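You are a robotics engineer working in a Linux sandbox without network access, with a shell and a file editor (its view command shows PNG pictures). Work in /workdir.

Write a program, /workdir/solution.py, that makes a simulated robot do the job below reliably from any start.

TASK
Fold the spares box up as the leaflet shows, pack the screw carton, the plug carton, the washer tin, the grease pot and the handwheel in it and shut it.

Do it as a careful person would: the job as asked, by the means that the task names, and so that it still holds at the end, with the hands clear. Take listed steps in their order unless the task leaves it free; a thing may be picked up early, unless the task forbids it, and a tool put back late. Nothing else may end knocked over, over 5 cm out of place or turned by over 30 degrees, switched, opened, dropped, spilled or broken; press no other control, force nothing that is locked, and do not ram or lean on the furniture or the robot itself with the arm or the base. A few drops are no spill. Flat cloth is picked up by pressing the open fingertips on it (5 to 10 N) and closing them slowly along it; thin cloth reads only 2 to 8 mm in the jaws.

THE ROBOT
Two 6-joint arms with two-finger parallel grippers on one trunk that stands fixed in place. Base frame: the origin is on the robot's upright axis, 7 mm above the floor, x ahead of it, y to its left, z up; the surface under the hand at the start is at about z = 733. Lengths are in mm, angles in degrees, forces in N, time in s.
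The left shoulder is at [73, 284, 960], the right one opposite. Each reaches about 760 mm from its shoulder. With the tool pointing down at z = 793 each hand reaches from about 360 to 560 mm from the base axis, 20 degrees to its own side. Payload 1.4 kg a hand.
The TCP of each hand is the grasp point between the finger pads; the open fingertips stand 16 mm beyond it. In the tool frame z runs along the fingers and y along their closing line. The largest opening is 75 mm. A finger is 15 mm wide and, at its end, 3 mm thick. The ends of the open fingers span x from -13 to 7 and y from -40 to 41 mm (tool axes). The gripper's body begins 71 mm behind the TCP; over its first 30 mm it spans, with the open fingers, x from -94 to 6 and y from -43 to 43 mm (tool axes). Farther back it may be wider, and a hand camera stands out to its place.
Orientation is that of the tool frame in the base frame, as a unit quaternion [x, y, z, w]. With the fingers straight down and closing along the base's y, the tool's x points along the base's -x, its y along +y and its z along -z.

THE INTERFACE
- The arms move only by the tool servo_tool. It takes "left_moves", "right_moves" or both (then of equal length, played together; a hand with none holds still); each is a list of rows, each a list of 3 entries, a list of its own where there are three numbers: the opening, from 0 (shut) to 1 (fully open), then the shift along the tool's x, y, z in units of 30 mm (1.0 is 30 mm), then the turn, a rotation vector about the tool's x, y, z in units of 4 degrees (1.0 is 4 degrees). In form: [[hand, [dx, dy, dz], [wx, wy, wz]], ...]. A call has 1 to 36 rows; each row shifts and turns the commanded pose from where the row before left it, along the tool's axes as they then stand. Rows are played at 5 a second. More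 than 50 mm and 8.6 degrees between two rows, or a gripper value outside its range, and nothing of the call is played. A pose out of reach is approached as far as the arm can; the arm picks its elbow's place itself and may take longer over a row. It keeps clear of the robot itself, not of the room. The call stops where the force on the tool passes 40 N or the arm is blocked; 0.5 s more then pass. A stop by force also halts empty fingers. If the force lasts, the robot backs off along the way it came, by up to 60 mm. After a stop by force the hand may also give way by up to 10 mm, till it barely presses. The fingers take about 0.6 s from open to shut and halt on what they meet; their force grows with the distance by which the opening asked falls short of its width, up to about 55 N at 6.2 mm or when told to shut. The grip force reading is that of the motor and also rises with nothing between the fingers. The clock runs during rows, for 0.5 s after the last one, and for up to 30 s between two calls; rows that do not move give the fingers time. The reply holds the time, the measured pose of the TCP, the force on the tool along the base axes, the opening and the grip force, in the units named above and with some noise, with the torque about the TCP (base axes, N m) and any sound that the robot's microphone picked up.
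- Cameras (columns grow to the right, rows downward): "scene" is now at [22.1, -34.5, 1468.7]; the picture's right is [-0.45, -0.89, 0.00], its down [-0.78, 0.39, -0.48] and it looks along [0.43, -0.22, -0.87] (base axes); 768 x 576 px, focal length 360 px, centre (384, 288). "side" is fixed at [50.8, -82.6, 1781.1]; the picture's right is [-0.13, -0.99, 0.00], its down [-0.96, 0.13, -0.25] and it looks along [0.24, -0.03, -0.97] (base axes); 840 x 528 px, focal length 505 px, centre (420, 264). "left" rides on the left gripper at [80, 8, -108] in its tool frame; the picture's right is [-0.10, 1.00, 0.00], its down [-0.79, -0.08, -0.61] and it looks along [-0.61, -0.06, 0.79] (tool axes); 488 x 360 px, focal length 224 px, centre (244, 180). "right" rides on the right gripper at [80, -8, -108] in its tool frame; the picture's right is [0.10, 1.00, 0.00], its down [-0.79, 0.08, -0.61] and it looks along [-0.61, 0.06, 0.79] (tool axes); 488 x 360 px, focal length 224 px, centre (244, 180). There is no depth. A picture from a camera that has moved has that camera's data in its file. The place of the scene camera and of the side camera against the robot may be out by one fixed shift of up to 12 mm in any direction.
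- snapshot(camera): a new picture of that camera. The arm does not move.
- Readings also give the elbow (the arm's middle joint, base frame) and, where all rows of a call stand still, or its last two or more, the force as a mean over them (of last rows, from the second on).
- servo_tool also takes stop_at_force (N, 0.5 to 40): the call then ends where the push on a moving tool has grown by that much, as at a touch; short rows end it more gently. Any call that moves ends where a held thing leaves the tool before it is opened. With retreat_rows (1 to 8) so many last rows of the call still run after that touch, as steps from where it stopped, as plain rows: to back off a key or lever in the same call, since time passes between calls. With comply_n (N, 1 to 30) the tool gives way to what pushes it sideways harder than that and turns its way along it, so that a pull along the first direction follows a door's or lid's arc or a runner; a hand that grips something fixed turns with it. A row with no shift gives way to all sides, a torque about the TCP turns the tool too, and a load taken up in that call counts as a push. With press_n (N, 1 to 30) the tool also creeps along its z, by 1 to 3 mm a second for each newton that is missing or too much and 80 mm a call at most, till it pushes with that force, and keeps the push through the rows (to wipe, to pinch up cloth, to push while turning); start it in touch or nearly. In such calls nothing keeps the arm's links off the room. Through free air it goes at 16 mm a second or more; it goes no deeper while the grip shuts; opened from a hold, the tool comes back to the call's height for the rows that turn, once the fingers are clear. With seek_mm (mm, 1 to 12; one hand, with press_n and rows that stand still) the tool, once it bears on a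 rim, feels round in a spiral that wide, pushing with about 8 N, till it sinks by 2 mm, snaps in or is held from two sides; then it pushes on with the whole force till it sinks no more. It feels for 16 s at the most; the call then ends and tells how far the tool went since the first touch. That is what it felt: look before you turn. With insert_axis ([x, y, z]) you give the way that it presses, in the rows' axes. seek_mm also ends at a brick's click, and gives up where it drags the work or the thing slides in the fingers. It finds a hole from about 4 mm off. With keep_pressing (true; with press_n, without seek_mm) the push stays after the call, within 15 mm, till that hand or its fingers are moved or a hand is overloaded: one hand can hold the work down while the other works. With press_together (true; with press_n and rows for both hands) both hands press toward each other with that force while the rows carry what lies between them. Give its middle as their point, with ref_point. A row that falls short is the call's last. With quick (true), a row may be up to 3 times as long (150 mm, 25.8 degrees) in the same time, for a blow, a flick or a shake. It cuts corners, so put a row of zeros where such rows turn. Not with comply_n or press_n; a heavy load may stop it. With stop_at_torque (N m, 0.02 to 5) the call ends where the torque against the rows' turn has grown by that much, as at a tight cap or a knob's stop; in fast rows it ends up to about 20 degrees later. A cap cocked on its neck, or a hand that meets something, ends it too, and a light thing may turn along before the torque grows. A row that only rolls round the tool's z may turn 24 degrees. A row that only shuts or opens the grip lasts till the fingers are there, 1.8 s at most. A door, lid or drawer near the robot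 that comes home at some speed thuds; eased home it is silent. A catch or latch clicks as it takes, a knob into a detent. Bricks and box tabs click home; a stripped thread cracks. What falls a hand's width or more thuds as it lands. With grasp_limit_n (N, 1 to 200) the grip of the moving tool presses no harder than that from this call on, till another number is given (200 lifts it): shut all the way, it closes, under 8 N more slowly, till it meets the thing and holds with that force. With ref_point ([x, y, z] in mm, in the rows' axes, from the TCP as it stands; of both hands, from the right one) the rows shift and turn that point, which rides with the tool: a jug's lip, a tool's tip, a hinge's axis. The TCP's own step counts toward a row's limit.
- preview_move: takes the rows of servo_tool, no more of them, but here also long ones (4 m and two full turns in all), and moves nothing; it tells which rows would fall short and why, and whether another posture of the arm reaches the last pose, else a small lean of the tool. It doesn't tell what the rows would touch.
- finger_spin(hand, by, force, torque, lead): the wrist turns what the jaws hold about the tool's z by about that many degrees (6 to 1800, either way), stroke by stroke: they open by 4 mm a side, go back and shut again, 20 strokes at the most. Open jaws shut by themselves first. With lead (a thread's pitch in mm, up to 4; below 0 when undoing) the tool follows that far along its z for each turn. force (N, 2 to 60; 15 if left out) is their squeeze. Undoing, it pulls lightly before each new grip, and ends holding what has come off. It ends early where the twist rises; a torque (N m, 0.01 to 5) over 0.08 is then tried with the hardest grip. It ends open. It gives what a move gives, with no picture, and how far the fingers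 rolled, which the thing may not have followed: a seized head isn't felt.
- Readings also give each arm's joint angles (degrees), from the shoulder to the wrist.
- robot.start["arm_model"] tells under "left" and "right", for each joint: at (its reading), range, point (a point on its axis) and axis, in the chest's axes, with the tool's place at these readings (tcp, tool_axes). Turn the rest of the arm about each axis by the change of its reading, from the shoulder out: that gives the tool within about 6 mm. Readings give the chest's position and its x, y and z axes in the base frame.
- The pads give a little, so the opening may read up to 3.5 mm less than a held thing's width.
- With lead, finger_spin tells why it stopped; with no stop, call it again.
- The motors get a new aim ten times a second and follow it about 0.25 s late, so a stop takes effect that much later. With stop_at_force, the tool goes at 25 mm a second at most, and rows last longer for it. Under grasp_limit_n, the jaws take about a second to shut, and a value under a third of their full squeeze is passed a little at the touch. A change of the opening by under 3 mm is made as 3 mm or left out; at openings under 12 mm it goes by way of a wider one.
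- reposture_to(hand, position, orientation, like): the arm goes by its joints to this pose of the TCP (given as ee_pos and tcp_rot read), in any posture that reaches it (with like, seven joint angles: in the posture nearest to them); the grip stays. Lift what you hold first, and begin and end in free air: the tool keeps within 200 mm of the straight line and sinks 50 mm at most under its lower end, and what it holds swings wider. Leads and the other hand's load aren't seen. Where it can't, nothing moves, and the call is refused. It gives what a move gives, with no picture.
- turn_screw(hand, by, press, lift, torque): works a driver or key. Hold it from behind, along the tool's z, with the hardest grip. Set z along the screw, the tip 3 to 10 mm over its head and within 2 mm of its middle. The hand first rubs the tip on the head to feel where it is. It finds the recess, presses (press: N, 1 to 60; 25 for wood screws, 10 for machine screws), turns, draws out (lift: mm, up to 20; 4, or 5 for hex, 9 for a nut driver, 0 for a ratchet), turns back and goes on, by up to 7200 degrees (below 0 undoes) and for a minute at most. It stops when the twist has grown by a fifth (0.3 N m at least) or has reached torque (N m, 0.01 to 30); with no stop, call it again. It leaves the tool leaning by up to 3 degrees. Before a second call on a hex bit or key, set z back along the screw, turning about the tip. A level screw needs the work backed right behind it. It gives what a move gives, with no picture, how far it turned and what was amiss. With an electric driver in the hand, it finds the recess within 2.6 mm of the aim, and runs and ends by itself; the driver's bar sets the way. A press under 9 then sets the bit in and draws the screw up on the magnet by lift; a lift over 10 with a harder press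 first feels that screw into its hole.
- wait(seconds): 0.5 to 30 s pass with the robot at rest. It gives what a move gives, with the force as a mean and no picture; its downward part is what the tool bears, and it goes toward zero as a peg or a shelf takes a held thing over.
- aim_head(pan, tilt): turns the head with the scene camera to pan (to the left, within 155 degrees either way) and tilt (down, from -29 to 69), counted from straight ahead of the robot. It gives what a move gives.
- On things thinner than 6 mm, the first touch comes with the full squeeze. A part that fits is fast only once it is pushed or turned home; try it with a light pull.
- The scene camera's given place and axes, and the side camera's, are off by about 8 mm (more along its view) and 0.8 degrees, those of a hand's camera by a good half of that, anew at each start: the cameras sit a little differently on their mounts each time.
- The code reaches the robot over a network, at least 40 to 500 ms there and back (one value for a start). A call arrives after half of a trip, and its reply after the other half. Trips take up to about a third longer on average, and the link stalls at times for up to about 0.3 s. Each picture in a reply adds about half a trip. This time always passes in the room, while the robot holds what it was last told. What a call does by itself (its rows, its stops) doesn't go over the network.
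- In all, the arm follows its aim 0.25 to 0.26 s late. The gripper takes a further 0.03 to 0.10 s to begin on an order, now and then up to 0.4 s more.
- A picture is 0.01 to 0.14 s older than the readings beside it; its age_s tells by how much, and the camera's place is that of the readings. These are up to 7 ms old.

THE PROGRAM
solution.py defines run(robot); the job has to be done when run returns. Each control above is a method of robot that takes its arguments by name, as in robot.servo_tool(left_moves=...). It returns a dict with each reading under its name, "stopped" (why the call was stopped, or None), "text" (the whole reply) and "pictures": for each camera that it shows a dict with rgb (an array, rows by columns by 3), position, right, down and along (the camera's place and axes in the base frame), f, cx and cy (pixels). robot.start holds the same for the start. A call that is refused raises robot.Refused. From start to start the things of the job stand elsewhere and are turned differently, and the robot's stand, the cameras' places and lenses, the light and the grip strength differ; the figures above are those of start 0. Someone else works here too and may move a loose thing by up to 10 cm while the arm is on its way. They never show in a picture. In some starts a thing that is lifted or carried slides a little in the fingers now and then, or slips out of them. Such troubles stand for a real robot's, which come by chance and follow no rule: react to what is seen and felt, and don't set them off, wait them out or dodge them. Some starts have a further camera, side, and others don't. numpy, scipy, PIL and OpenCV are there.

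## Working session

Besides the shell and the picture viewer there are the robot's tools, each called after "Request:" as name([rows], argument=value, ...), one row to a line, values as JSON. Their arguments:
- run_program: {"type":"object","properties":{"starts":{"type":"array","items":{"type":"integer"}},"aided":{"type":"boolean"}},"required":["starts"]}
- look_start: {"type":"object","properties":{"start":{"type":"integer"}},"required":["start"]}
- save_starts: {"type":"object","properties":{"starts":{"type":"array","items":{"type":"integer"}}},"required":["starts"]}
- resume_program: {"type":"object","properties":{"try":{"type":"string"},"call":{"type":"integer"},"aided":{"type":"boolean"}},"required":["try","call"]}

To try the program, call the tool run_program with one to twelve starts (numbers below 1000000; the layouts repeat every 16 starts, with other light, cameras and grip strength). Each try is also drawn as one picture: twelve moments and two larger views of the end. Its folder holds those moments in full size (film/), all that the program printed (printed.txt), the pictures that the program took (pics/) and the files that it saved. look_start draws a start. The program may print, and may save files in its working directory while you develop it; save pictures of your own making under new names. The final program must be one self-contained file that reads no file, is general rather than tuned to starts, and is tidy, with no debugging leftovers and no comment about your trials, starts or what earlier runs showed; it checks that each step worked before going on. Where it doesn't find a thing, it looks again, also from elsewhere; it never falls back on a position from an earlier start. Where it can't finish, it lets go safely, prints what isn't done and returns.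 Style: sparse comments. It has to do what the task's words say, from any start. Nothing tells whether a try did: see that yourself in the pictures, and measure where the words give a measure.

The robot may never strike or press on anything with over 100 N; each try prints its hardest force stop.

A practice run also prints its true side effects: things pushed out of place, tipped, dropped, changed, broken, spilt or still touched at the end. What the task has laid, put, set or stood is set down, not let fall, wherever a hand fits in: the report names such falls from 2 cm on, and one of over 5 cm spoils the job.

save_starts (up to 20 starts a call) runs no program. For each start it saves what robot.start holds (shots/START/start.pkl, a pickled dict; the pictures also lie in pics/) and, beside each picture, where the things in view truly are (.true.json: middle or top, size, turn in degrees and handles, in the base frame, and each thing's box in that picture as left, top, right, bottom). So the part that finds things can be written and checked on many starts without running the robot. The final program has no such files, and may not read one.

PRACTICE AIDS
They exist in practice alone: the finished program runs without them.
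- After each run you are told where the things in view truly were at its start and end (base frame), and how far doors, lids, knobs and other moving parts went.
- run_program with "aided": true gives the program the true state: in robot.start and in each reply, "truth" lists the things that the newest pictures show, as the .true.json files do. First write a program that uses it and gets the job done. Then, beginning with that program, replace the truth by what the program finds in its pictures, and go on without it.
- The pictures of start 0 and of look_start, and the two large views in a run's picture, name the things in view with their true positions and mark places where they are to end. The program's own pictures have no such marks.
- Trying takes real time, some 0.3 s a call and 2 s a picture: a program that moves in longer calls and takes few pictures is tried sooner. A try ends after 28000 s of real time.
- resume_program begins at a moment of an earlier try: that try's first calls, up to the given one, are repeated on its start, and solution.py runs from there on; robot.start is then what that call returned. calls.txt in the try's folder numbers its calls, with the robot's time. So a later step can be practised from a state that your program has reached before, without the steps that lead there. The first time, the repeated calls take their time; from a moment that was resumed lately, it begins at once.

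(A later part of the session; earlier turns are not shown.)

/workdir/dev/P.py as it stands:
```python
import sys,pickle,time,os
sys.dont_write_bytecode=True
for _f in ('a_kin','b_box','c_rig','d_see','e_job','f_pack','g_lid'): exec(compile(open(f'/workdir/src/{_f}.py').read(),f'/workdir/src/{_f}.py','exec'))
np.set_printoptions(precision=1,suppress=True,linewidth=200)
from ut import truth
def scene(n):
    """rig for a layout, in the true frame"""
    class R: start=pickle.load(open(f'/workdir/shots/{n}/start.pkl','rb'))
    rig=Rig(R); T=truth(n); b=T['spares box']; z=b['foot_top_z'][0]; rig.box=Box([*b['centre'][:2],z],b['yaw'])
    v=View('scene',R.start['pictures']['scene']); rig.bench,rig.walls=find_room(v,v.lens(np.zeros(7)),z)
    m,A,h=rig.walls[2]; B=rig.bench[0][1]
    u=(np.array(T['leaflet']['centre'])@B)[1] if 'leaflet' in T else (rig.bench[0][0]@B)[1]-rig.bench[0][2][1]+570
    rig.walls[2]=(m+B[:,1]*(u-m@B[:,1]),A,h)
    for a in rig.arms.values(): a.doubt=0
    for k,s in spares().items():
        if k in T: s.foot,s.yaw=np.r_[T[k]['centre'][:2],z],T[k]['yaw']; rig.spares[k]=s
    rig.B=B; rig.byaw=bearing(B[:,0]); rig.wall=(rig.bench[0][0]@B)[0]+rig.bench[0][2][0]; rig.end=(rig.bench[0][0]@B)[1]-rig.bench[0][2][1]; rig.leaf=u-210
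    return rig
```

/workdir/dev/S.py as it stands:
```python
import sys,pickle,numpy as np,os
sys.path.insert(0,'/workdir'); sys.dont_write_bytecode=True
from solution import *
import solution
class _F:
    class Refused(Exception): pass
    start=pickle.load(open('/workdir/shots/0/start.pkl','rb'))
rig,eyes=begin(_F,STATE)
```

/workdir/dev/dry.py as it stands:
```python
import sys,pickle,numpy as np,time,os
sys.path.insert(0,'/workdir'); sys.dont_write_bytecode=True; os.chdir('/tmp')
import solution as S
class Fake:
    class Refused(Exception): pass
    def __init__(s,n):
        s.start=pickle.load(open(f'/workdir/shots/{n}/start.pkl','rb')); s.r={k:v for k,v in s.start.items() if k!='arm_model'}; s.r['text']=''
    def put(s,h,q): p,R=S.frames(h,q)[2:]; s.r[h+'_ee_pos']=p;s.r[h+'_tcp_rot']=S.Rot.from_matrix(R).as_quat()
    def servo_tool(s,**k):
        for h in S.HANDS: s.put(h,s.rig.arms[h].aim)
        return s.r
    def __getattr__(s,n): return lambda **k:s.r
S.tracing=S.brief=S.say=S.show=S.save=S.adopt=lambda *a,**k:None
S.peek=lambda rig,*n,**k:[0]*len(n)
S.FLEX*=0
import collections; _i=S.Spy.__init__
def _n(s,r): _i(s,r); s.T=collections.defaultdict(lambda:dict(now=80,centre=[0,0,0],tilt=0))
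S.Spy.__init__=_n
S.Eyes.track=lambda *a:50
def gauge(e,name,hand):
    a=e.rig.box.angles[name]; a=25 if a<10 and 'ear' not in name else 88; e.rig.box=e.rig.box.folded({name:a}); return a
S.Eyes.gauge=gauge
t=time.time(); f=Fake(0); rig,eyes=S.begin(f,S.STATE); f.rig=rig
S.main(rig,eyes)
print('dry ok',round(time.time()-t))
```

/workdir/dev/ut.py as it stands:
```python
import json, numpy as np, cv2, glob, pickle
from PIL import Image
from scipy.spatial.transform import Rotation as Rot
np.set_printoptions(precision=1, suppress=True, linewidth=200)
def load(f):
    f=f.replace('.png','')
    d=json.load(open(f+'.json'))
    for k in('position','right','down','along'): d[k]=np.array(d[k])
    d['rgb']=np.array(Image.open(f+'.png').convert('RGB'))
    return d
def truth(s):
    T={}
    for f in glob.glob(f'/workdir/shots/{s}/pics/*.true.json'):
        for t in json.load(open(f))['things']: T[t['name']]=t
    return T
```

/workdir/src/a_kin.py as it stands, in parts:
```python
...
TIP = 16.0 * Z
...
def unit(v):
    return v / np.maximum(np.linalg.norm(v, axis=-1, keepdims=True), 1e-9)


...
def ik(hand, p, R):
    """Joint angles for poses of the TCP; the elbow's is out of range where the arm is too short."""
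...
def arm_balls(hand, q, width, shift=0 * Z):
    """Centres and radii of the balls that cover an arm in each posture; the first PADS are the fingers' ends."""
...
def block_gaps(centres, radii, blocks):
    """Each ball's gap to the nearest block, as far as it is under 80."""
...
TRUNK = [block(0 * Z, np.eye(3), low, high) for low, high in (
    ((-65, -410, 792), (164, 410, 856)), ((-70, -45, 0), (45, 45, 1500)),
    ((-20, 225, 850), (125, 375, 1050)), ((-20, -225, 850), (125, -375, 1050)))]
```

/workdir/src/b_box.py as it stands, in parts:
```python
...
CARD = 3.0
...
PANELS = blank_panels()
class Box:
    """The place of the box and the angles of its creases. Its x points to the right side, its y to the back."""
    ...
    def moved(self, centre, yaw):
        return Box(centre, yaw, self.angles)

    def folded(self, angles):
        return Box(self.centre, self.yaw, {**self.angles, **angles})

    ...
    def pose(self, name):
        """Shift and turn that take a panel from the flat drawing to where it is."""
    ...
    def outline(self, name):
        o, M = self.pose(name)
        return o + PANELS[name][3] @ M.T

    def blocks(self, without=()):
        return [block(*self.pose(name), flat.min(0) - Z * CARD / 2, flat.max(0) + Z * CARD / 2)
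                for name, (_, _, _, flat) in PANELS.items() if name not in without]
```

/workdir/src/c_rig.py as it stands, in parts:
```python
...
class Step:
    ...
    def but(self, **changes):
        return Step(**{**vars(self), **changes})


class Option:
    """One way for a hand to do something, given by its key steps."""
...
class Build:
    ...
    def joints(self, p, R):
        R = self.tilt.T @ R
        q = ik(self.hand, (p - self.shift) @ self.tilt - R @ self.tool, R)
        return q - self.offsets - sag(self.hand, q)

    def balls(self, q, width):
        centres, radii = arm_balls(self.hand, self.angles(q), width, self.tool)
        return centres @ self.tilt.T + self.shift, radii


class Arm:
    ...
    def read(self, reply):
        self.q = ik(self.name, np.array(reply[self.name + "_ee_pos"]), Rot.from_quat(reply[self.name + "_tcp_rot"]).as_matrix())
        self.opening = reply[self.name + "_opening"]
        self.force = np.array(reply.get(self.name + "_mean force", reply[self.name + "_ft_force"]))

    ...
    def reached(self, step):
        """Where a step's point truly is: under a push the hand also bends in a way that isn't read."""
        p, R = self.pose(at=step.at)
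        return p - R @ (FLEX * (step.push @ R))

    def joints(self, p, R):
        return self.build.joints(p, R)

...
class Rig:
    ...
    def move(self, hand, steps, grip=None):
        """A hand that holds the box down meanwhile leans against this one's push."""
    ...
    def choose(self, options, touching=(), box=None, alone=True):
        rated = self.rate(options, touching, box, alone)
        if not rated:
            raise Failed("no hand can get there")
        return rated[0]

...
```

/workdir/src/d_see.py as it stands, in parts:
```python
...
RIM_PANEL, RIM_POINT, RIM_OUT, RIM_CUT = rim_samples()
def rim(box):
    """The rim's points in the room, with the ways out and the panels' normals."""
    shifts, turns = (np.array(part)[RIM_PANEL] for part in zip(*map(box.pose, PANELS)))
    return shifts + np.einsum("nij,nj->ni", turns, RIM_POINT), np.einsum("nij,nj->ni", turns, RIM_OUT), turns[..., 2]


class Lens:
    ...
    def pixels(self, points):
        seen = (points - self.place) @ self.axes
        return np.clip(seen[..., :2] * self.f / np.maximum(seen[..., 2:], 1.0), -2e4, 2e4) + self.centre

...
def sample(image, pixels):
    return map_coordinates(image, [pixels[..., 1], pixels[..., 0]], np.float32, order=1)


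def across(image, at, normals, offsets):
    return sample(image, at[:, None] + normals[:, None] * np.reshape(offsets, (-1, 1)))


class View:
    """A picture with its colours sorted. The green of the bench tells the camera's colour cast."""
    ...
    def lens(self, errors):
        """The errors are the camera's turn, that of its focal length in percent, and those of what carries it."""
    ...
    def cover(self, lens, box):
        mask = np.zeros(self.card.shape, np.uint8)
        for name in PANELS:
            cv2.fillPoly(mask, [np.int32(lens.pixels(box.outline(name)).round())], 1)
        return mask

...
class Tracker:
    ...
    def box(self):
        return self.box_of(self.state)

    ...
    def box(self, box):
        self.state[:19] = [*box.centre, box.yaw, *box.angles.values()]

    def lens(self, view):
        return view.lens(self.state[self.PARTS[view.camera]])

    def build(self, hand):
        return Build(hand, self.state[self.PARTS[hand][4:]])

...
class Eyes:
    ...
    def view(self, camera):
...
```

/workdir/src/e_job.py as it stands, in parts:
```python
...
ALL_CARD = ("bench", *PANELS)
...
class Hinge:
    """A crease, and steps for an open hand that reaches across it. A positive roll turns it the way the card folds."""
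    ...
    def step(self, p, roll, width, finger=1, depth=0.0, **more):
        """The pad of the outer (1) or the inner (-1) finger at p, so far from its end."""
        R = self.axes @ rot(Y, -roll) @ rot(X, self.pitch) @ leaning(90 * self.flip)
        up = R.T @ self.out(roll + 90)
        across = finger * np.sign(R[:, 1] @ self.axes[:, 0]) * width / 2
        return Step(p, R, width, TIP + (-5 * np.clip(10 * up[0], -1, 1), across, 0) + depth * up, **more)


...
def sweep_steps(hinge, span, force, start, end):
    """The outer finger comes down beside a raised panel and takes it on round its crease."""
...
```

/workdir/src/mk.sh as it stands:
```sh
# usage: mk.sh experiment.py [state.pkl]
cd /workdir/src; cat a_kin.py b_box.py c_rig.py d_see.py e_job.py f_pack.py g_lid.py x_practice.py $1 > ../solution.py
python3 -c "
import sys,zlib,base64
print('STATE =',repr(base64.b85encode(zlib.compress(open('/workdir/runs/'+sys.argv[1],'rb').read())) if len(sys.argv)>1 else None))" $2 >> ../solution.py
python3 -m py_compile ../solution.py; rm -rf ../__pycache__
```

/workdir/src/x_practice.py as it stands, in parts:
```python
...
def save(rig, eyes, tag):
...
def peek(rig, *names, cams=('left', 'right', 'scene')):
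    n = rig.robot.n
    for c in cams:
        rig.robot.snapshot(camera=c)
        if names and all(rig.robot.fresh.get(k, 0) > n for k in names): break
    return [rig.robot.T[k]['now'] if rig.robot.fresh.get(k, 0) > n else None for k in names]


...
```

Request:
resume_program(try="087_start12", call=1144, aided=true)

```text
start 12: the program ran to its end; ended at 2060 s after 18 calls; force stops 0; side effects: spares lid is still touched; picture: runs/088_start12/film.png
truly, at the start (base frame, mm): spares box middle [340.0, 34.0, 742.0], turned 44.0 degrees; screw carton middle [490.0, -228.0, 752.0], turned -105.0 degrees; spares box inside top [339.0, 35.0, 744.0], turned 44.0 degrees; plug carton middle [673.0, -34.0, 752.0], turned -43.0 degrees; washer tin middle [559.0, -162.0, 751.0], turned 178.0 degrees; grease pot middle [594.0, -225.0, 753.0], turned -139.0 degrees; handwheel middle [603.0, 69.0, 753.0], turned 52.0 degrees; spares box back wall middle [259.0, 117.0, 742.0], turned to -0.0 degrees (shut 90.0, open 0.0); spares box left front ear middle [332.0, -138.0, 742.0], turned to -0.0 degrees (shut 90.0, open 0.0); spares box right side middle [430.0, 122.0, 742.0], turned to 0.0 degrees (shut 90.0, open 0.0); spares box right back ear middle [349.0, 205.0, 742.0], turned to 0.0 degrees (shut 90.0, open 0.0); leaflet middle [459.0, 287.0, 888.0], turned -51.0 degrees; spares box left side middle [250.0, -54.0, 742.0], turned to 0.0 degrees (shut 90.0, open 0.0); spares box left back ear middle [169.0, 29.0, 742.0], turned to 0.0 degrees (shut 90.0, open 0.0); spares box front wall middle [421.0, -49.0, 742.0], turned to -0.0 degrees (shut 90.0, open 0.0); spares box lid middle [181.0, 196.0, 742.0], turned to 0.0 degrees (shut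 90.0, open 0.0)
truly, at the end (base frame, mm): spares box middle [436.0, -132.0, 742.0], turned 31.0 degrees; washer tin middle [416.0, -202.0, 754.0], turned -117.0 degrees; grease pot middle [462.0, -178.0, 756.0], turned -105.0 degrees; handwheel middle [510.0, -146.0, 756.0], turned 29.0 degrees; spares box lid flap middle [470.0, -190.0, 848.0], turned to 93.3 degrees (shut 90.0, open 0.0); spares box wall top middle [481.0, -208.0, 791.0], turned to 92.7 degrees (shut 90.0, open 0.0); spares box lid middle [427.0, -117.0, 829.0], turned to 69.8 degrees (shut 90.0, open 0.0); spares box inner wall middle [479.0, -205.0, 767.0], turned to 86.5 degrees (shut 90.0, open 0.0); spares box front wall middle [483.0, -211.0, 767.0], turned to 89.4 degrees (shut 90.0, open 0.0); spares box left lid wing middle [348.0, -176.0, 813.0], turned to 87.9 degrees (shut 90.0, open 0.0); spares box left side middle [349.0, -184.0, 767.0], turned to 89.6 degrees (shut 90.0, open 0.0); spares box right side middle [523.0, -80.0, 767.0], turned to 89.6 degrees (shut 90.0, open 0.0); spares box back wall middle [388.0, -52.0, 767.0], turned to 84.4 degrees (shut 90.0, open 0.0); leaflet middle [459.0, 287.0, 888.0], turned -51.0 degrees
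truly, parts that move: spares box back wall turns from 90 (shut) to 0 (open) degrees: -0 at the start, -0 to 90.5 on the way, 84.4 at the end; spares box left front ear turns from 90 (shut) to 0 (open) degrees: -0 at the start, -0 to -0 on the way, -0 at the end; spares box right side turns from 90 (shut) to 0 (open) degrees: 0 at the start, 0 to 89.6 on the way, 89.6 at the end; spares box right back ear turns from 90 (shut) to 0 (open) degrees: 0 at the start, 0 to 0 on the way, 0 at the end; spares box left side turns from 90 (shut) to 0 (open) degrees: 0 at the start, 0 to 89.6 on the way, 89.6 at the end; spares box left back ear turns from 90 (shut) to 0 (open) degrees: 0 at the start, 0 to 0 on the way, 0 at the end; spares box front wall turns from 90 (shut) to 0 (open) degrees: -0 at the start, -0 to 89.5 on the way, 89.4 at the end; spares box lid turns from 90 (shut) to 0 (open) degrees: 0 at the start, 0 to 94.5 on the way, 69.8 at the end
[87.2, 82.4, 92.5] [ -1.  -1. -11.] 75
[86.9, 80.5, 92.9] [ -2. -16. -15.] 75
[86.9, 80.6, 93.1] [ -2. -16. -28.] 74
[86.9, 80.7, 93.3] [ -2. -16. -29.] 74
[87.7, 94.5, 92.8] [ -2.  -5. -22.] 73
[84.4, 69.8, 93.3] [-0. -6.  0.] 75
SHOW  ([436.0, -132.0], 31.0, 0) [ 448.3 -136.   739.5] 30.8 fw=89/89 wt=93/93 iw=86/86 bw=84/84 l=70/70 lf=93/93 ls=90/89 llw=88/88 rs=90/90
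<shut@18>
```

```bash
cd /workdir/src; cat > x13.py <<'E'


def main(rig, eyes):
    N = ('back wall', 'lid', 'lid flap'); h = 'right'; way = (0, -1, -15); arm = rig.arms[h]; b = rig.box; hinge = Hinge(b, 'back wall', way)
    def go(*steps):
        rig.move(h, steps, 20); s = steps[-1]; print(peek(rig, *N), ((s.p - arm.reached(s)) @ b.axes).round(), end=' ')
    at = lambda y, z, **k: hinge.step(b.at(0, y, z), 0, 0, speed=20, **k)
    go(at(-10, 85).but(width=75), at(-10, 85, hold=4), at(-35, 82)); go(at(-33, 72)); go(at(-33, 62)); go(at(-40, 56)); go(at(-44, 52)); go(at(-46, 49)); go(at(-48, 46)); go(at(-50, 42))
    go(at(-50, 45, push=-10 * Z - 3 * b.axes[:, 1], hold=3)); go(at(-52, 50)); go(at(-54, 56)); go(at(-54, 70))
    save(rig, eyes, 'shut')
E
sh mk.sh x13.py 088_start12/shut.pkl; python3 ../dev/dry.py | tail -c 100
```

```text
, 0] [-0. -1.  0.] [0, 0, 0] [ 0. -1.  0.] [0, 0, 0] [ 0. -1.  0.] [0, 0, 0] [ 0. -1.  0.] dry ok 0
```

Request:
resume_program(try="088_start12", call=1162, aided=true)

```text
start 12: the program ran to its end; ended at 2090 s after 24 calls; force stops 0; side effects: spares lid is still touched; spares flap is still touched; picture: runs/089_start12/film.png
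truly, at the start (base frame, mm): spares box middle [340.0, 34.0, 742.0], turned 44.0 degrees; screw carton middle [490.0, -228.0, 752.0], turned -105.0 degrees; spares box inside top [339.0, 35.0, 744.0], turned 44.0 degrees; plug carton middle [673.0, -34.0, 752.0], turned -43.0 degrees; washer tin middle [559.0, -162.0, 751.0], turned 178.0 degrees; grease pot middle [594.0, -225.0, 753.0], turned -139.0 degrees; handwheel middle [603.0, 69.0, 753.0], turned 52.0 degrees; spares box back wall middle [259.0, 117.0, 742.0], turned to -0.0 degrees (shut 90.0, open 0.0); spares box left front ear middle [332.0, -138.0, 742.0], turned to -0.0 degrees (shut 90.0, open 0.0); spares box right side middle [430.0, 122.0, 742.0], turned to 0.0 degrees (shut 90.0, open 0.0); spares box right back ear middle [349.0, 205.0, 742.0], turned to 0.0 degrees (shut 90.0, open 0.0); leaflet middle [459.0, 287.0, 888.0], turned -51.0 degrees; spares box left side middle [250.0, -54.0, 742.0], turned to 0.0 degrees (shut 90.0, open 0.0); spares box left back ear middle [169.0, 29.0, 742.0], turned to 0.0 degrees (shut 90.0, open 0.0); spares box front wall middle [421.0, -49.0, 742.0], turned to -0.0 degrees (shut 90.0, open 0.0); spares box lid middle [181.0, 196.0, 742.0], turned to 0.0 degrees (shut 90.0, open 0.0)
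truly, at the end (base frame, mm): spares box lid flap middle [470.0, -178.0, 824.0], turned to 120.5 degrees (shut 90.0, open 0.0); spares box lid middle [429.0, -112.0, 818.0], turned to 72.4 degrees (shut 90.0, open 0.0); spares box wall top middle [480.0, -195.0, 791.0], turned to 92.7 degrees (shut 90.0, open 0.0); spares box inner wall middle [478.0, -192.0, 767.0], turned to 86.5 degrees (shut 90.0, open 0.0); spares box front wall middle [482.0, -198.0, 767.0], turned to 89.4 degrees (shut 90.0, open 0.0); spares box left lid wing middle [351.0, -171.0, 800.0], turned to 87.9 degrees (shut 90.0, open 0.0); spares box right side middle [520.0, -66.0, 767.0], turned to 89.6 degrees (shut 90.0, open 0.0); spares box left side middle [347.0, -173.0, 767.0], turned to 89.6 degrees (shut 90.0, open 0.0); spares box back wall middle [385.0, -42.0, 767.0], turned to 90.0 degrees (shut 90.0, open 0.0); leaflet middle [459.0, 287.0, 888.0], turned -51.0 degrees
truly, parts that move: spares box back wall turns from 90 (shut) to 0 (open) degrees: -0 at the start, -0 to 90 on the way, 90 at the end; spares box left front ear turns from 90 (shut) to 0 (open) degrees: -0 at the start, -0 to -0 on the way, -0 at the end; spares box right side turns from 90 (shut) to 0 (open) degrees: 0 at the start, 0 to 89.6 on the way, 89.6 at the end; spares box right back ear turns from 90 (shut) to 0 (open) degrees: 0 at the start, 0 to 0 on the way, 0 at the end; spares box left side turns from 90 (shut) to 0 (open) degrees: 0 at the start, 0 to 89.6 on the way, 89.6 at the end; spares box left back ear turns from 90 (shut) to 0 (open) degrees: 0 at the start, 0 to 0 on the way, 0 at the end; spares box front wall turns from 90 (shut) to 0 (open) degrees: -0 at the start, -0 to 89.5 on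 the way, 89.4 at the end; spares box lid turns from 90 (shut) to 0 (open) degrees: 0 at the start, 0 to 94.5 on the way, 72.4 at the end
[84.7, 71.4, 122.5] [ -4. -12. -12.] [84.7, 71.9, 122.6] [ -4. -10. -21.] [84.8, 72.3, 122.6] [ -4. -10. -29.] [85.2, 74.3, 122.6] [ -5. -17. -30.] [85.3, 75.0, 122.6] [ -5. -20. -32.] [85.4, 75.7, 122.6] [ -5. -21. -33.] [85.5, 76.5, 122.5] [ -5. -23. -35.] [85.7, 77.4, 122.5] [ -5. -24. -36.] [86.3, 81.8, 119.3] [ -5. -21. -24.] [86.3, 81.2, 119.8] [ -5. -23. -20.] [86.2, 80.5, 120.0] [ -5. -24. -16.] [90.0, 72.6, 120.3] [ -4. -19. -12.] <shut@24>
```

```bash
cd /workdir/src; sed -i 's/go(at(-10, 85).but(width=75), at(-10, 85, hold=4), at(-35, 82));/p, R = arm.pose(at=TIP); up = Step(p + 25 * Z, R, 75); go(up, up.but(p=up.p + 50 * b.axes[:, 1]), up.but(p=up.p + 50 * b.axes[:, 1], width=0, hold=4), at(-35, 100)); go(at(-35, 82));/' x13.py; sh mk.sh x13.py 088_start12/shut.pkl; cd ../dev; python3 -c "
from S import *
a=rig.arms['right']; print((a.pose(at=TIP)[0]-rig.box.centre)@rig.box.axes, (rig.box.outline('lid flap')-rig.box.centre)@rig.box.axes)"
```

```text
[  2.8 -53.3  96.9] [[-92.  -59.3 125.8]
 [ 92.  -59.3 125.8]
 [ 80.  -74.5  89.4]
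 [-80.  -74.5  89.4]]
```

```bash
cd /workdir/src; python3 - <<'E'
s=open('x13.py').read()
a=s.index('p, R = arm.pose'); b=s.index("go(at(-35, 82))")
s=s[:a]+"p = b.at(0, -17, 100); go(hinge.step(p, -28, 75), *[hinge.step(p, -28, w) for w in (55, 35, 15, 0)]); "+s[b:]
s=s.replace("b.at(0, y, z), 0, 0,","b.at(0, y, z), -10, 0,")
open('x13.py','w').write(s)
E
sh mk.sh x13.py 088_start12/shut.pkl; cd ../dev; python3 -c "
from S import *
b=rig.box; print(rig.choose([Option('right',[Hinge(b,'back wall',(0,-1,-15)).step(b.at(0,-17,100),-28,75)])],ALL_CARD).merit)" 2>&1 | tail -1
```

```text
-0.19431649489008843
```

Request:
resume_program(try="088_start12", call=1162, aided=true)

```text
start 12: the program ran to its end; ended at 2085 s after 26 calls; force stops 0; side effects: spares lid is still touched; picture: runs/090_start12/film.png
truly, at the start (base frame, mm): spares box middle [340.0, 34.0, 742.0], turned 44.0 degrees; screw carton middle [490.0, -228.0, 752.0], turned -105.0 degrees; spares box inside top [339.0, 35.0, 744.0], turned 44.0 degrees; plug carton middle [673.0, -34.0, 752.0], turned -43.0 degrees; washer tin middle [559.0, -162.0, 751.0], turned 178.0 degrees; grease pot middle [594.0, -225.0, 753.0], turned -139.0 degrees; handwheel middle [603.0, 69.0, 753.0], turned 52.0 degrees; spares box back wall middle [259.0, 117.0, 742.0], turned to -0.0 degrees (shut 90.0, open 0.0); spares box left front ear middle [332.0, -138.0, 742.0], turned to -0.0 degrees (shut 90.0, open 0.0); spares box right side middle [430.0, 122.0, 742.0], turned to 0.0 degrees (shut 90.0, open 0.0); spares box right back ear middle [349.0, 205.0, 742.0], turned to 0.0 degrees (shut 90.0, open 0.0); leaflet middle [459.0, 287.0, 888.0], turned -51.0 degrees; spares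 box left side middle [250.0, -54.0, 742.0], turned to 0.0 degrees (shut 90.0, open 0.0); spares box left back ear middle [169.0, 29.0, 742.0], turned to 0.0 degrees (shut 90.0, open 0.0); spares box front wall middle [421.0, -49.0, 742.0], turned to -0.0 degrees (shut 90.0, open 0.0); spares box lid middle [181.0, 196.0, 742.0], turned to 0.0 degrees (shut 90.0, open 0.0)
truly, at the end (base frame, mm): spares box lid flap middle [477.0, -201.0, 791.0], turned to 93.3 degrees (shut 90.0, open 0.0); spares box wall top middle [481.0, -209.0, 791.0], turned to 92.7 degrees (shut 90.0, open 0.0); spares box lid middle [433.0, -126.0, 801.0], turned to 85.3 degrees (shut 90.0, open 0.0); spares box front wall middle [483.0, -211.0, 767.0], turned to 89.4 degrees (shut 90.0, open 0.0); spares box left lid wing middle [351.0, -181.0, 783.0], turned to 87.9 degrees (shut 90.0, open 0.0); spares box right side middle [524.0, -81.0, 767.0], turned to 89.6 degrees (shut 90.0, open 0.0); spares box left side middle [349.0, -184.0, 767.0], turned to 89.6 degrees (shut 90.0, open 0.0); spares box back wall middle [389.0, -53.0, 767.0], turned to 88.1 degrees (shut 90.0, open 0.0); leaflet middle [459.0, 287.0, 888.0], turned -51.0 degrees
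truly, parts that move: spares box back wall turns from 90 (shut) to 0 (open) degrees: -0 at the start, -0 to 90.5 on the way, 88.1 at the end; spares box left front ear turns from 90 (shut) to 0 (open) degrees: -0 at the start, -0 to -0 on the way, -0 at the end; spares box right side turns from 90 (shut) to 0 (open) degrees: 0 at the start, 0 to 89.6 on the way, 89.6 at the end; spares box right back ear turns from 90 (shut) to 0 (open) degrees: 0 at the start, 0 to 0 on the way, 0 at the end; spares box left side turns from 90 (shut) to 0 (open) degrees: 0 at the start, 0 to 89.6 on the way, 89.6 at the end; spares box left back ear turns from 90 (shut) to 0 (open) degrees: 0 at the start, 0 to 0 on the way, 0 at the end; spares box front wall turns from 90 (shut) to 0 (open) degrees: -0 at the start, -0 to 89.4 on the way, 89.4 at the end; spares box lid turns from 90 (shut) to 0 (open) degrees: 0 at the start, 0 to 91.7 on the way, 85.3 at the end
[85.2, 74.0, 93.3] [ 0.  3. -3.] [86.2, 80.7, 93.3] [ 1. -3. -1.] [86.6, 84.1, 93.3] [-0.  0. -2.] [87.0, 87.9, 93.3] [-0. -0. -2.] [88.9, 89.1, 93.3] [-0. -3. -2.] [90.4, 89.1, 93.3] [ 0. -3. -2.] [90.5, 90.5, 93.3] [ 0. -3. -2.] [90.5, 91.7, 93.3] [ 0. -4. -2.] [90.5, 91.7, 93.3] [ 0. -6. -6.] [90.5, 91.7, 93.3] [ 0. -5. -2.] [90.5, 91.4, 93.3] [ 0. -6.  1.] [90.3, 88.2, 93.3] [-0. -5. -1.] [88.1, 85.3, 93.3] [-0. -5.  1.] <shut@26>
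```

```bash
cd /workdir/runs/078_start12; python3 - <<'E'
from PIL import Image
import glob
S=sorted(glob.glob('pics/*scene.png')); L=sorted(glob.glob('pics/*left.png')); R=sorted(glob.glob('pics/*right.png'))
print(S[:4],L[:3],R[:3])
out=Image.new('RGB',(1390,720))
out.paste(Image.open(S[1]).crop((200,120,650,480)).resize((900,720),Image.LANCZOS),(0,0))
out.paste(Image.open(L[0]),(900,0)); out.paste(Image.open(R[0]),(900,360))
out.save('/workdir/v/a.png')
E
```

```text
['pics/1089_scene.png', 'pics/1095_scene.png', 'pics/1110_scene.png', 'pics/1121_scene.png'] ['pics/1097_left.png', 'pics/1106_left.png', 'pics/1114_left.png'] ['pics/1112_right.png', 'pics/1132_right.png', 'pics/1140_right.png']
```

View /workdir/v/a.png

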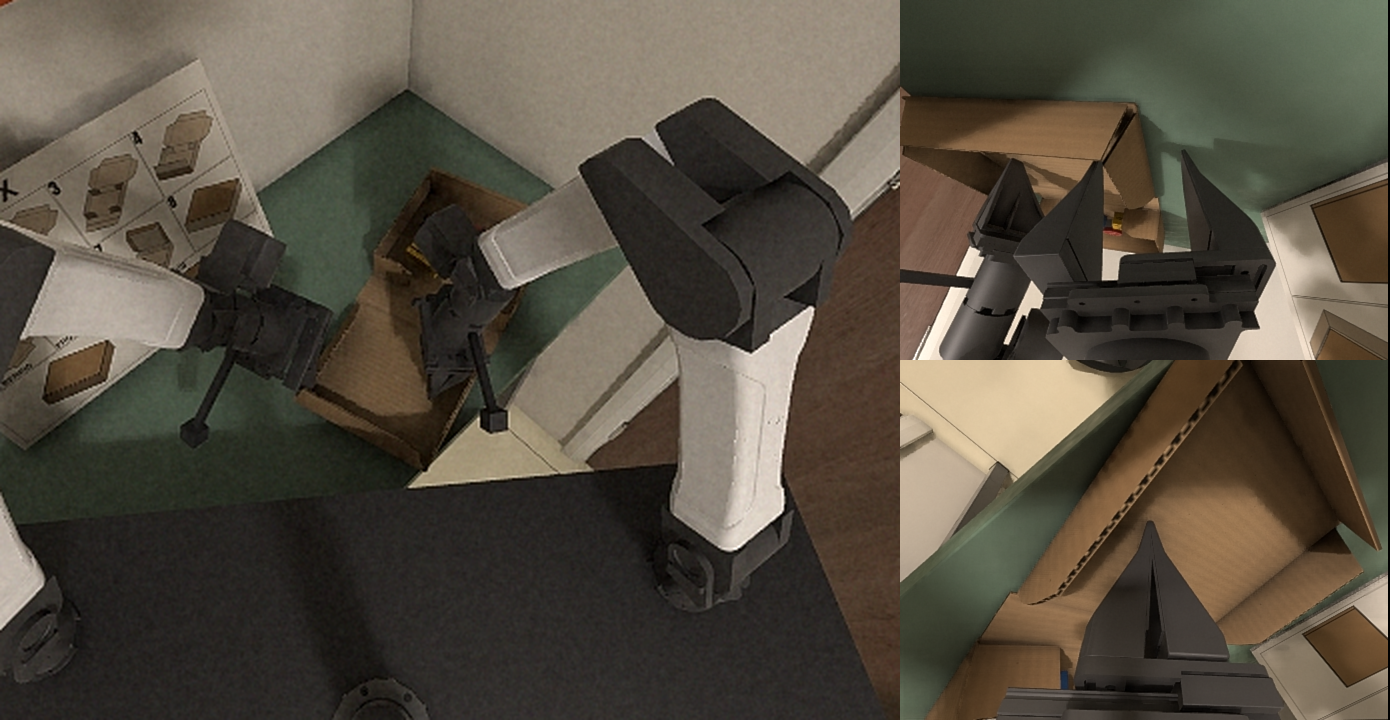

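```bash
cd /workdir/src; sh mk.sh x13.py 077_start12/flap.pkl; cd ../dev; python3 - <<'E'
from S import *
rig.box=rig.box.moved([535,-186.2,739.3],55.5)
a=rig.arms['left']; h=Hinge(rig.box,'right lid wing',(50,-1,-30))
for s in sweep_steps(h,41.5,7.1,72,161)[::3]: print(a.joints(s.p-s.R@s.at,s.R))
m=_F.start['arm_model'] if 0 else pickle.load(open('/workdir/shots/12/start.pkl','rb'))['arm_model']
print([j['range'] for j in m['left']['joints']] if 'joints' in m['left'] else m['left'].keys())
E
python3 - <<'E'
import json
d=json.load(open('/workdir/runs/078_start12/pics/1097_left.json')); print(d)
E
```

```text
[ 36.3  20.1 122.9  10.8  82.4  -2.1]
[ 37.9  26.5 125.5   1.7  83.2  -0.7]
[ 43.3  27.2 124.4   2.9  92.5   0.2]
[ 47.9  30.1 123.1   2.4  98.5   2. ]
dict_keys(['at', 'range', 'point', 'axis', 'slides', 'tcp', 'tool_axes'])
{'position': [271.7, 177.5, 842.7], 'right': [0.7406, 0.6577, -0.1375], 'down': [0.4017, -0.2694, 0.8752], 'along': [0.5386, -0.7035, -0.4638], 'f': 223.6, 'cx': 244.0, 'cy': 180.0, 'age_s': 0.033}
```

```bash
cd /workdir/dev; python3 - <<'E'
from S import *
import json
st=pickle.load(open('/workdir/shots/12/start.pkl','rb')); P=st['pictures']['left']
C=lambda d:(np.array(d['position']),Rot.from_matrix(np.transpose([d[k] for k in('right','down','along')])).as_matrix())
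p0,R0=np.array(st['left_ee_pos']),Rot.from_quat(st['left_tcp_rot']).as_matrix(); c,A=C(P); m,M=R0.T@(c-p0),R0.T@A
for n in (1097,1106):
    c,A=C(json.load(open(f'/workdir/runs/078_start12/pics/{n}_left.json'))); R=A@M.T; q=ik('left',c-R@m,R); print(q)
    b,r=rig.arms['left'].build.balls(q[None],55); g=block_gaps(b,r,rig.walls)[0]; print(g.min(),g.argmin(),block_gaps(b,r,TRUNK)[0][:-11].min())
print(st['arm_model']['left']['range'], rig.arms['left'].build.offsets)
E
sed -n 1005,1016p ../runs/078_start12/calls.txt
```

```text
[ 31.9  25.7 124.7   7.9  76.4  -6.6]
80.0 0 76.73046774009384
[ 48.2  31.1 121.8   3.3  99.3   2.5]
80.0 0 44.66167784721557
[[-148.0, 173.0], [-88.0, 118.0], [0.0, 0.0], [2.0, 175.0], [-88.0, 88.0], [2.0, 178.0], [-118.0, 118.0]] [-0.2 -0.9  0.2 -5.3  1.1  7.7]
1005 1756.8 s snapshot
1006 1760.7 s servo_tool
1007 1764.9 s servo_tool
1008 1768.0 s servo_tool
1009 1769.0 s reposture_to
1010 1770.2 s wait
1011 1770.5 s snapshot
1012 1772.0 s wait
1013 1772.2 s snapshot
1014 1776.8 s servo_tool
1015 1778.5 s servo_tool
1016 1780.0 s servo_tool
```

```bash
cd /workdir/dev; python3 - <<'E'
import pickle,glob
from collections import Counter
D=[]
for f in sorted(glob.glob('../runs/*/gauge.pkl')):
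    d=pickle.load(open(f,'rb')); print(f[8:11],[(''.join(w[0] for w in x[0].split()),round(x[1][x[0]])) for x in d if len(x)==5].__repr__().replace("'",'').replace(', ',' '),end=' ')
E
du -sh ../runs; df -h /workdir | tail -1
```

```text
032 [(ls 0) (ls 1) (ls 14) (ls 83) (rs 0) (rs 3) (rs 18) (rs 84)] 034 [(ls 0) (ls 2) (ls 20) (ls 84) (rs 0) (rs 7) (rs 24) (rs 83) (rs 90) (lfe 2) (rfe 4) (rbe -1) (lbe -2)] 039 [(rs 6) (rs 23) (rs 84) (ls 2)] 041 [(rs 6) (rs 23) (rs 83) (ls 5) (ls 22) (ls 83) (lfe 74) (rfe 88) (rbe -5) (lbe 83)] 042 [(rfe 90) (lfe 79)] 044 [(rfe 2) (lfe 74) (rbe 75) (lbe -2)] 046 [(rbe 70) (lbe 1) (lfe 74) (rfe 79)] 047 [(fw 1) (fw 13)] 048 [(fw 0) (fw 0) (fw 1)] 049 [(fw 0) (fw 1)] 050 [(fw 0) (fw 46) (fw 52)] 052 [(fw 53)] 053 [(fw 0)] 054 [(fw 0)] 057 [(fw 1)] 058 [(fw 18) (fw 55)] 059 [(ls 84) (fw 55)] 060 [(lfe 88) (rfe 86) (fw 0)] 061 [(fw 52) (fw 53)] 062 [(ls 94) (rs 95) (lfe 81)] 063 [(lfe 47) (rfe 5)] 064 [(lfe 54) (rfe 5)] 065 [(ls 83) (rs 83) (lfe 84) (rfe 84) (fw 51) (fw 52)] 066 [(fw 52)] 067 [(fw 90)] 075 [(l 0)] 076 [(lbe 85) (rbe 90) (rlw 35) (rlw 47) (rlw 47) (rlw 47) (rlw 47) (rlw 47) (rlw 47) (llw 13) (llw 88) (llw 96) (lf 0) (lf 0) (lf 0) (lf 0)] 077 [(rlw 6) (rlw 61) (rlw 61) (rlw 92) (llw 12) (llw 90) (lf 0) (lf 3) (lf 3) (lf 3) (lf 29) (lf 46) (lf 100)] 078 [(rlw 93) (lf 100) (lf 100)] 079 [(lf 100) (lf 100)] 080 [(lf 100) (lf 101)] 081 [(lf 100)] 083 [(lf 90) (lf 90) (lf 81)] 084 [(lf 101)] 085 [(lf 88)] 086 [(lf 100)] 088 [(lf 93)] 1.7G	../runs
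/dev/vda        252G  3.2G   78G   4% /
```

```bash
cd /workdir/dev; cat > gz.py <<'E'
RIM_EDGE = np.cumsum(np.r_[0, (np.diff(RIM_PANEL) != 0) | (np.abs(np.diff(RIM_OUT, axis=0)).max(1) > 0.01)])


def borne_by(names):
    """These panels and all that hang on them."""
    names = set(names)
    for name, (parent, *_) in PANELS.items():
        if parent in names:
            names.add(name)
    return names


def hidden(box, place, points):
    out = np.zeros(len(points), bool)
    for middle, axes, half in box.blocks():
        eye, local = (place - middle) @ axes, (points - middle) @ axes
        share = eye[2] / (eye[2] - local[:, 2:] + 1e-9)
        out |= (eye[2] * local[:, 2] < 0) & (np.abs(local[:, 2]) > 0.5) & (np.abs(eye + share * (local - eye)) < half).all(1)
    return out


def likeness(view, lens, clear, box, names):
    points, outs, faces = rim(box)
    own = np.isin(RIM_PANEL, [list(PANELS).index(name) for name in borne_by(names)])
    own[own] = ~hidden(box, lens.place, points[own] + outs[own])
    points, outs, faces, edges = points[own], outs[own], faces[own], RIM_EDGE[own]
    alongs, sights, score = np.cross(outs, faces), lens.place - points, 0
    for face in (faces, -faces):
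        at, normals = lens.edges(points + face * CARD / 2, alongs, np.cross(alongs, unit(sights)))
        weight = np.minimum(np.linalg.norm(lens.pixels(points + face * CARD / 2 + 7 * alongs) - at, axis=1), 7) * sample(clear, at)
        weight *= ((face * sights).sum(1) > 0) | ((outs * sights).sum(1) > 0)
        sides = across(view.light, at, normals, (-1, 1))
        score += np.abs(np.bincount(edges, weight * np.tanh((sides[:, 1] - sides[:, 0]) / SAT), 1)).sum()
    return score, (view.kind * clear)[view.cover(lens, box) > 0].sum()
E
cat > t6.py <<'E'
from P import *
import glob
exec(open('gz.py').read()); SAT=float(sys.argv[1])
out=[]
for f in sorted(glob.glob('../runs/*/gauge.pkl')):
  for i,(name,true,b,views,arms) in enumerate(pickle.load(open(f,'rb'))):
    box=Box(b['centre'],b['yaw'],true); A=np.arange(-30 if 'ear' in name else -2,112,2.); S=[]
    for cam,pic,cast,l in views:
        v=View(cam,pic,None,cast); lens=Lens(**l); v.light=np.log(v.rgb[...,0]+12)
        clear=np.ones(v.card.shape,np.uint8)
        for h,(q,w) in arms.items():
            c,r=arm_balls(h,q[None],w); c=c[0]; d=(c-lens.place)@lens.axes[:,2]
            for px,dd,rr in zip(lens.pixels(c),d,r):
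                if dd>1.5*rr+10: cv2.circle(clear,tuple(map(int,px)),int(lens.f*(rr+2)/dd),0,-1)
        clear[:2]=clear[-2:]=clear[:,:2]=clear[:,-2:]=0
        S.append([likeness(v,lens,clear,box.folded({name:a}),[name]) for a in A])
    out.append((f[8:11],i,name,true[name],A,np.array(S)))
pickle.dump(out,open(f'/tmp/g{sys.argv[1]}.pkl','wb'))
E
cat > t7.py <<'E'
import pickle,sys,numpy as np
for sat in sys.argv[1:]:
  D=pickle.load(open(f'/tmp/g{sat}.pkl','rb'))
  for w in (0,0.02,0.06,0.2):
    E=np.array([A[(S[...,0]+w*S[...,1]).sum(0).argmax()]-t for _,_,_,t,A,S in D])
    print(sat,w,len(E),np.median(abs(E)).round(1),(abs(E)>3).sum(),(abs(E)>8).sum(),' '.join(f"{d[0]}.{d[1]}{''.join(x[0] for x in d[2].split())}{d[3]:.0f}:{e:+.0f}" for d,e in zip(D,E) if abs(e)>4.5) if w==0.06 else '')
E
time (python3 t6.py 0.05 & python3 t6.py 0.12; wait); python3 t7.py 0.05 0.12
```

```text
0.05 0 128 2.6 59 31 
0.05 0.02 128 2.3 52 25 
0.05 0.06 128 2.1 47 19 032.3ls83:+5 041.5ls83:+5 042.1lfe79:+31 044.1lfe74:-72 046.2lfe74:-54 059.0ls84:+8 059.1fw55:-5 060.0lfe88:+20 075.0l-0:+6 076.2rlw35:-5 076.3rlw47:-17 076.4rlw47:-17 076.5rlw47:-17 076.7rlw47:-17 076.8rlw47:-17 076.9llw13:-5 076.11llw96:+6 077.3rlw92:+8 077.7lf3:-5 077.8lf3:-5 077.10lf29:-11 077.11lf46:-18 079.0lf100:-10 079.1lf100:+6 080.0lf100:-34 081.0lf100:-8 083.1lf90:+10 083.2lf81:-57 085.0lf88:-24 086.0lf100:-6
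0.05 0.2 128 2.0 45 11 
0.12 0 128 2.0 47 18 
0.12 0.02 128 1.9 41 12 
0.12 0.06 128 1.5 37 9 041.5ls83:+5 042.1lfe79:+31 044.1lfe74:-72 046.2lfe74:-54 060.0lfe88:+20 076.2rlw35:-5 076.9llw13:-5 077.7lf3:-5 077.8lf3:-5 077.10lf29:-11 077.11lf46:-8 079.0lf100:-6 079.1lf100:+6 080.0lf100:-34 081.0lf100:-8 083.1lf90:+8 083.2lf81:-59 085.0lf88:-24 086.0lf100:-6
0.12 0.2 128 2.0 43 8 
real	1m52.250s
user	3m37.166s
sys	0m1.412s
```

```bash
cd /workdir/dev; (python3 t6.py 0.25 & python3 t6.py 0.5; wait); python3 t7.py 0.25 0.5; cat > ov.py <<'E'
from P import *
import glob
from PIL import Image
rows=[]
for k in sys.argv[1:]:
    r,i=k.split('.'); name,true,b,views,arms=pickle.load(open(glob.glob(f'../runs/{r}*/gauge.pkl')[0],'rb'))[int(i)][:5]; box=Box(b['centre'],b['yaw'],true); row=[]
    for cam,pic,cast,l in views[:3]:
        lens=Lens(**l); c=lens.pixels(box.outline(name).mean(0)); s=4 if cam=='scene' else 1.5; c=np.clip(c,0,2*lens.centre)
        M=np.array([[s,0,230-s*c[0]],[0,s,150-s*c[1]]]); im=cv2.warpAffine(np.uint8(np.clip(pic['rgb']*1.5,0,255)),M,(460,300),flags=cv2.INTER_CUBIC)
        for p in lens.pixels(rim(box)[0][RIM_PANEL==list(PANELS).index(name)]): cv2.circle(im,tuple(np.int32((M@[*p,1]).round()).tolist()),1,(0,255,255),-1)
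        row.append(im)
    rows.append(np.hstack(row+[im*0]*(3-len(row))))
Image.fromarray(np.vstack(rows)).save('/workdir/v/a.png')
E
python3 ov.py 044.1 060.0 077.10 079.0
```

```text
0.25 0 128 1.6 39 15 
0.25 0.02 128 1.5 36 11 
0.25 0.06 128 1.4 36 10 041.5ls83:+5 042.1lfe79:+31 044.1lfe74:-74 046.2lfe74:-52 050.0fw-0:+6 060.0lfe88:-58 065.2lfe84:+6 076.9llw13:-5 077.7lf3:-5 077.8lf3:-5 077.10lf29:-13 077.11lf46:-8 079.0lf100:-6 080.0lf100:-38 081.0lf100:-8 083.1lf90:+10 083.2lf81:-59 085.0lf88:-24 086.0lf100:-6
0.25 0.2 128 1.8 39 11 
0.5 0 128 1.4 39 18 
0.5 0.02 128 1.3 31 10 
0.5 0.06 128 1.5 32 10 041.5ls83:+5 042.1lfe79:+31 044.1lfe74:-74 046.2lfe74:+26 050.0fw-0:+6 060.0lfe88:-58 065.2lfe84:+6 065.3rfe84:+6 077.7lf3:-5 077.8lf3:-5 077.10lf29:-13 077.11lf46:-8 079.0lf100:-6 080.0lf100:-38 081.0lf100:+10 083.1lf90:+10 083.2lf81:-57 085.0lf88:-24 086.0lf100:-6
0.5 0.2 128 1.7 35 10 
```

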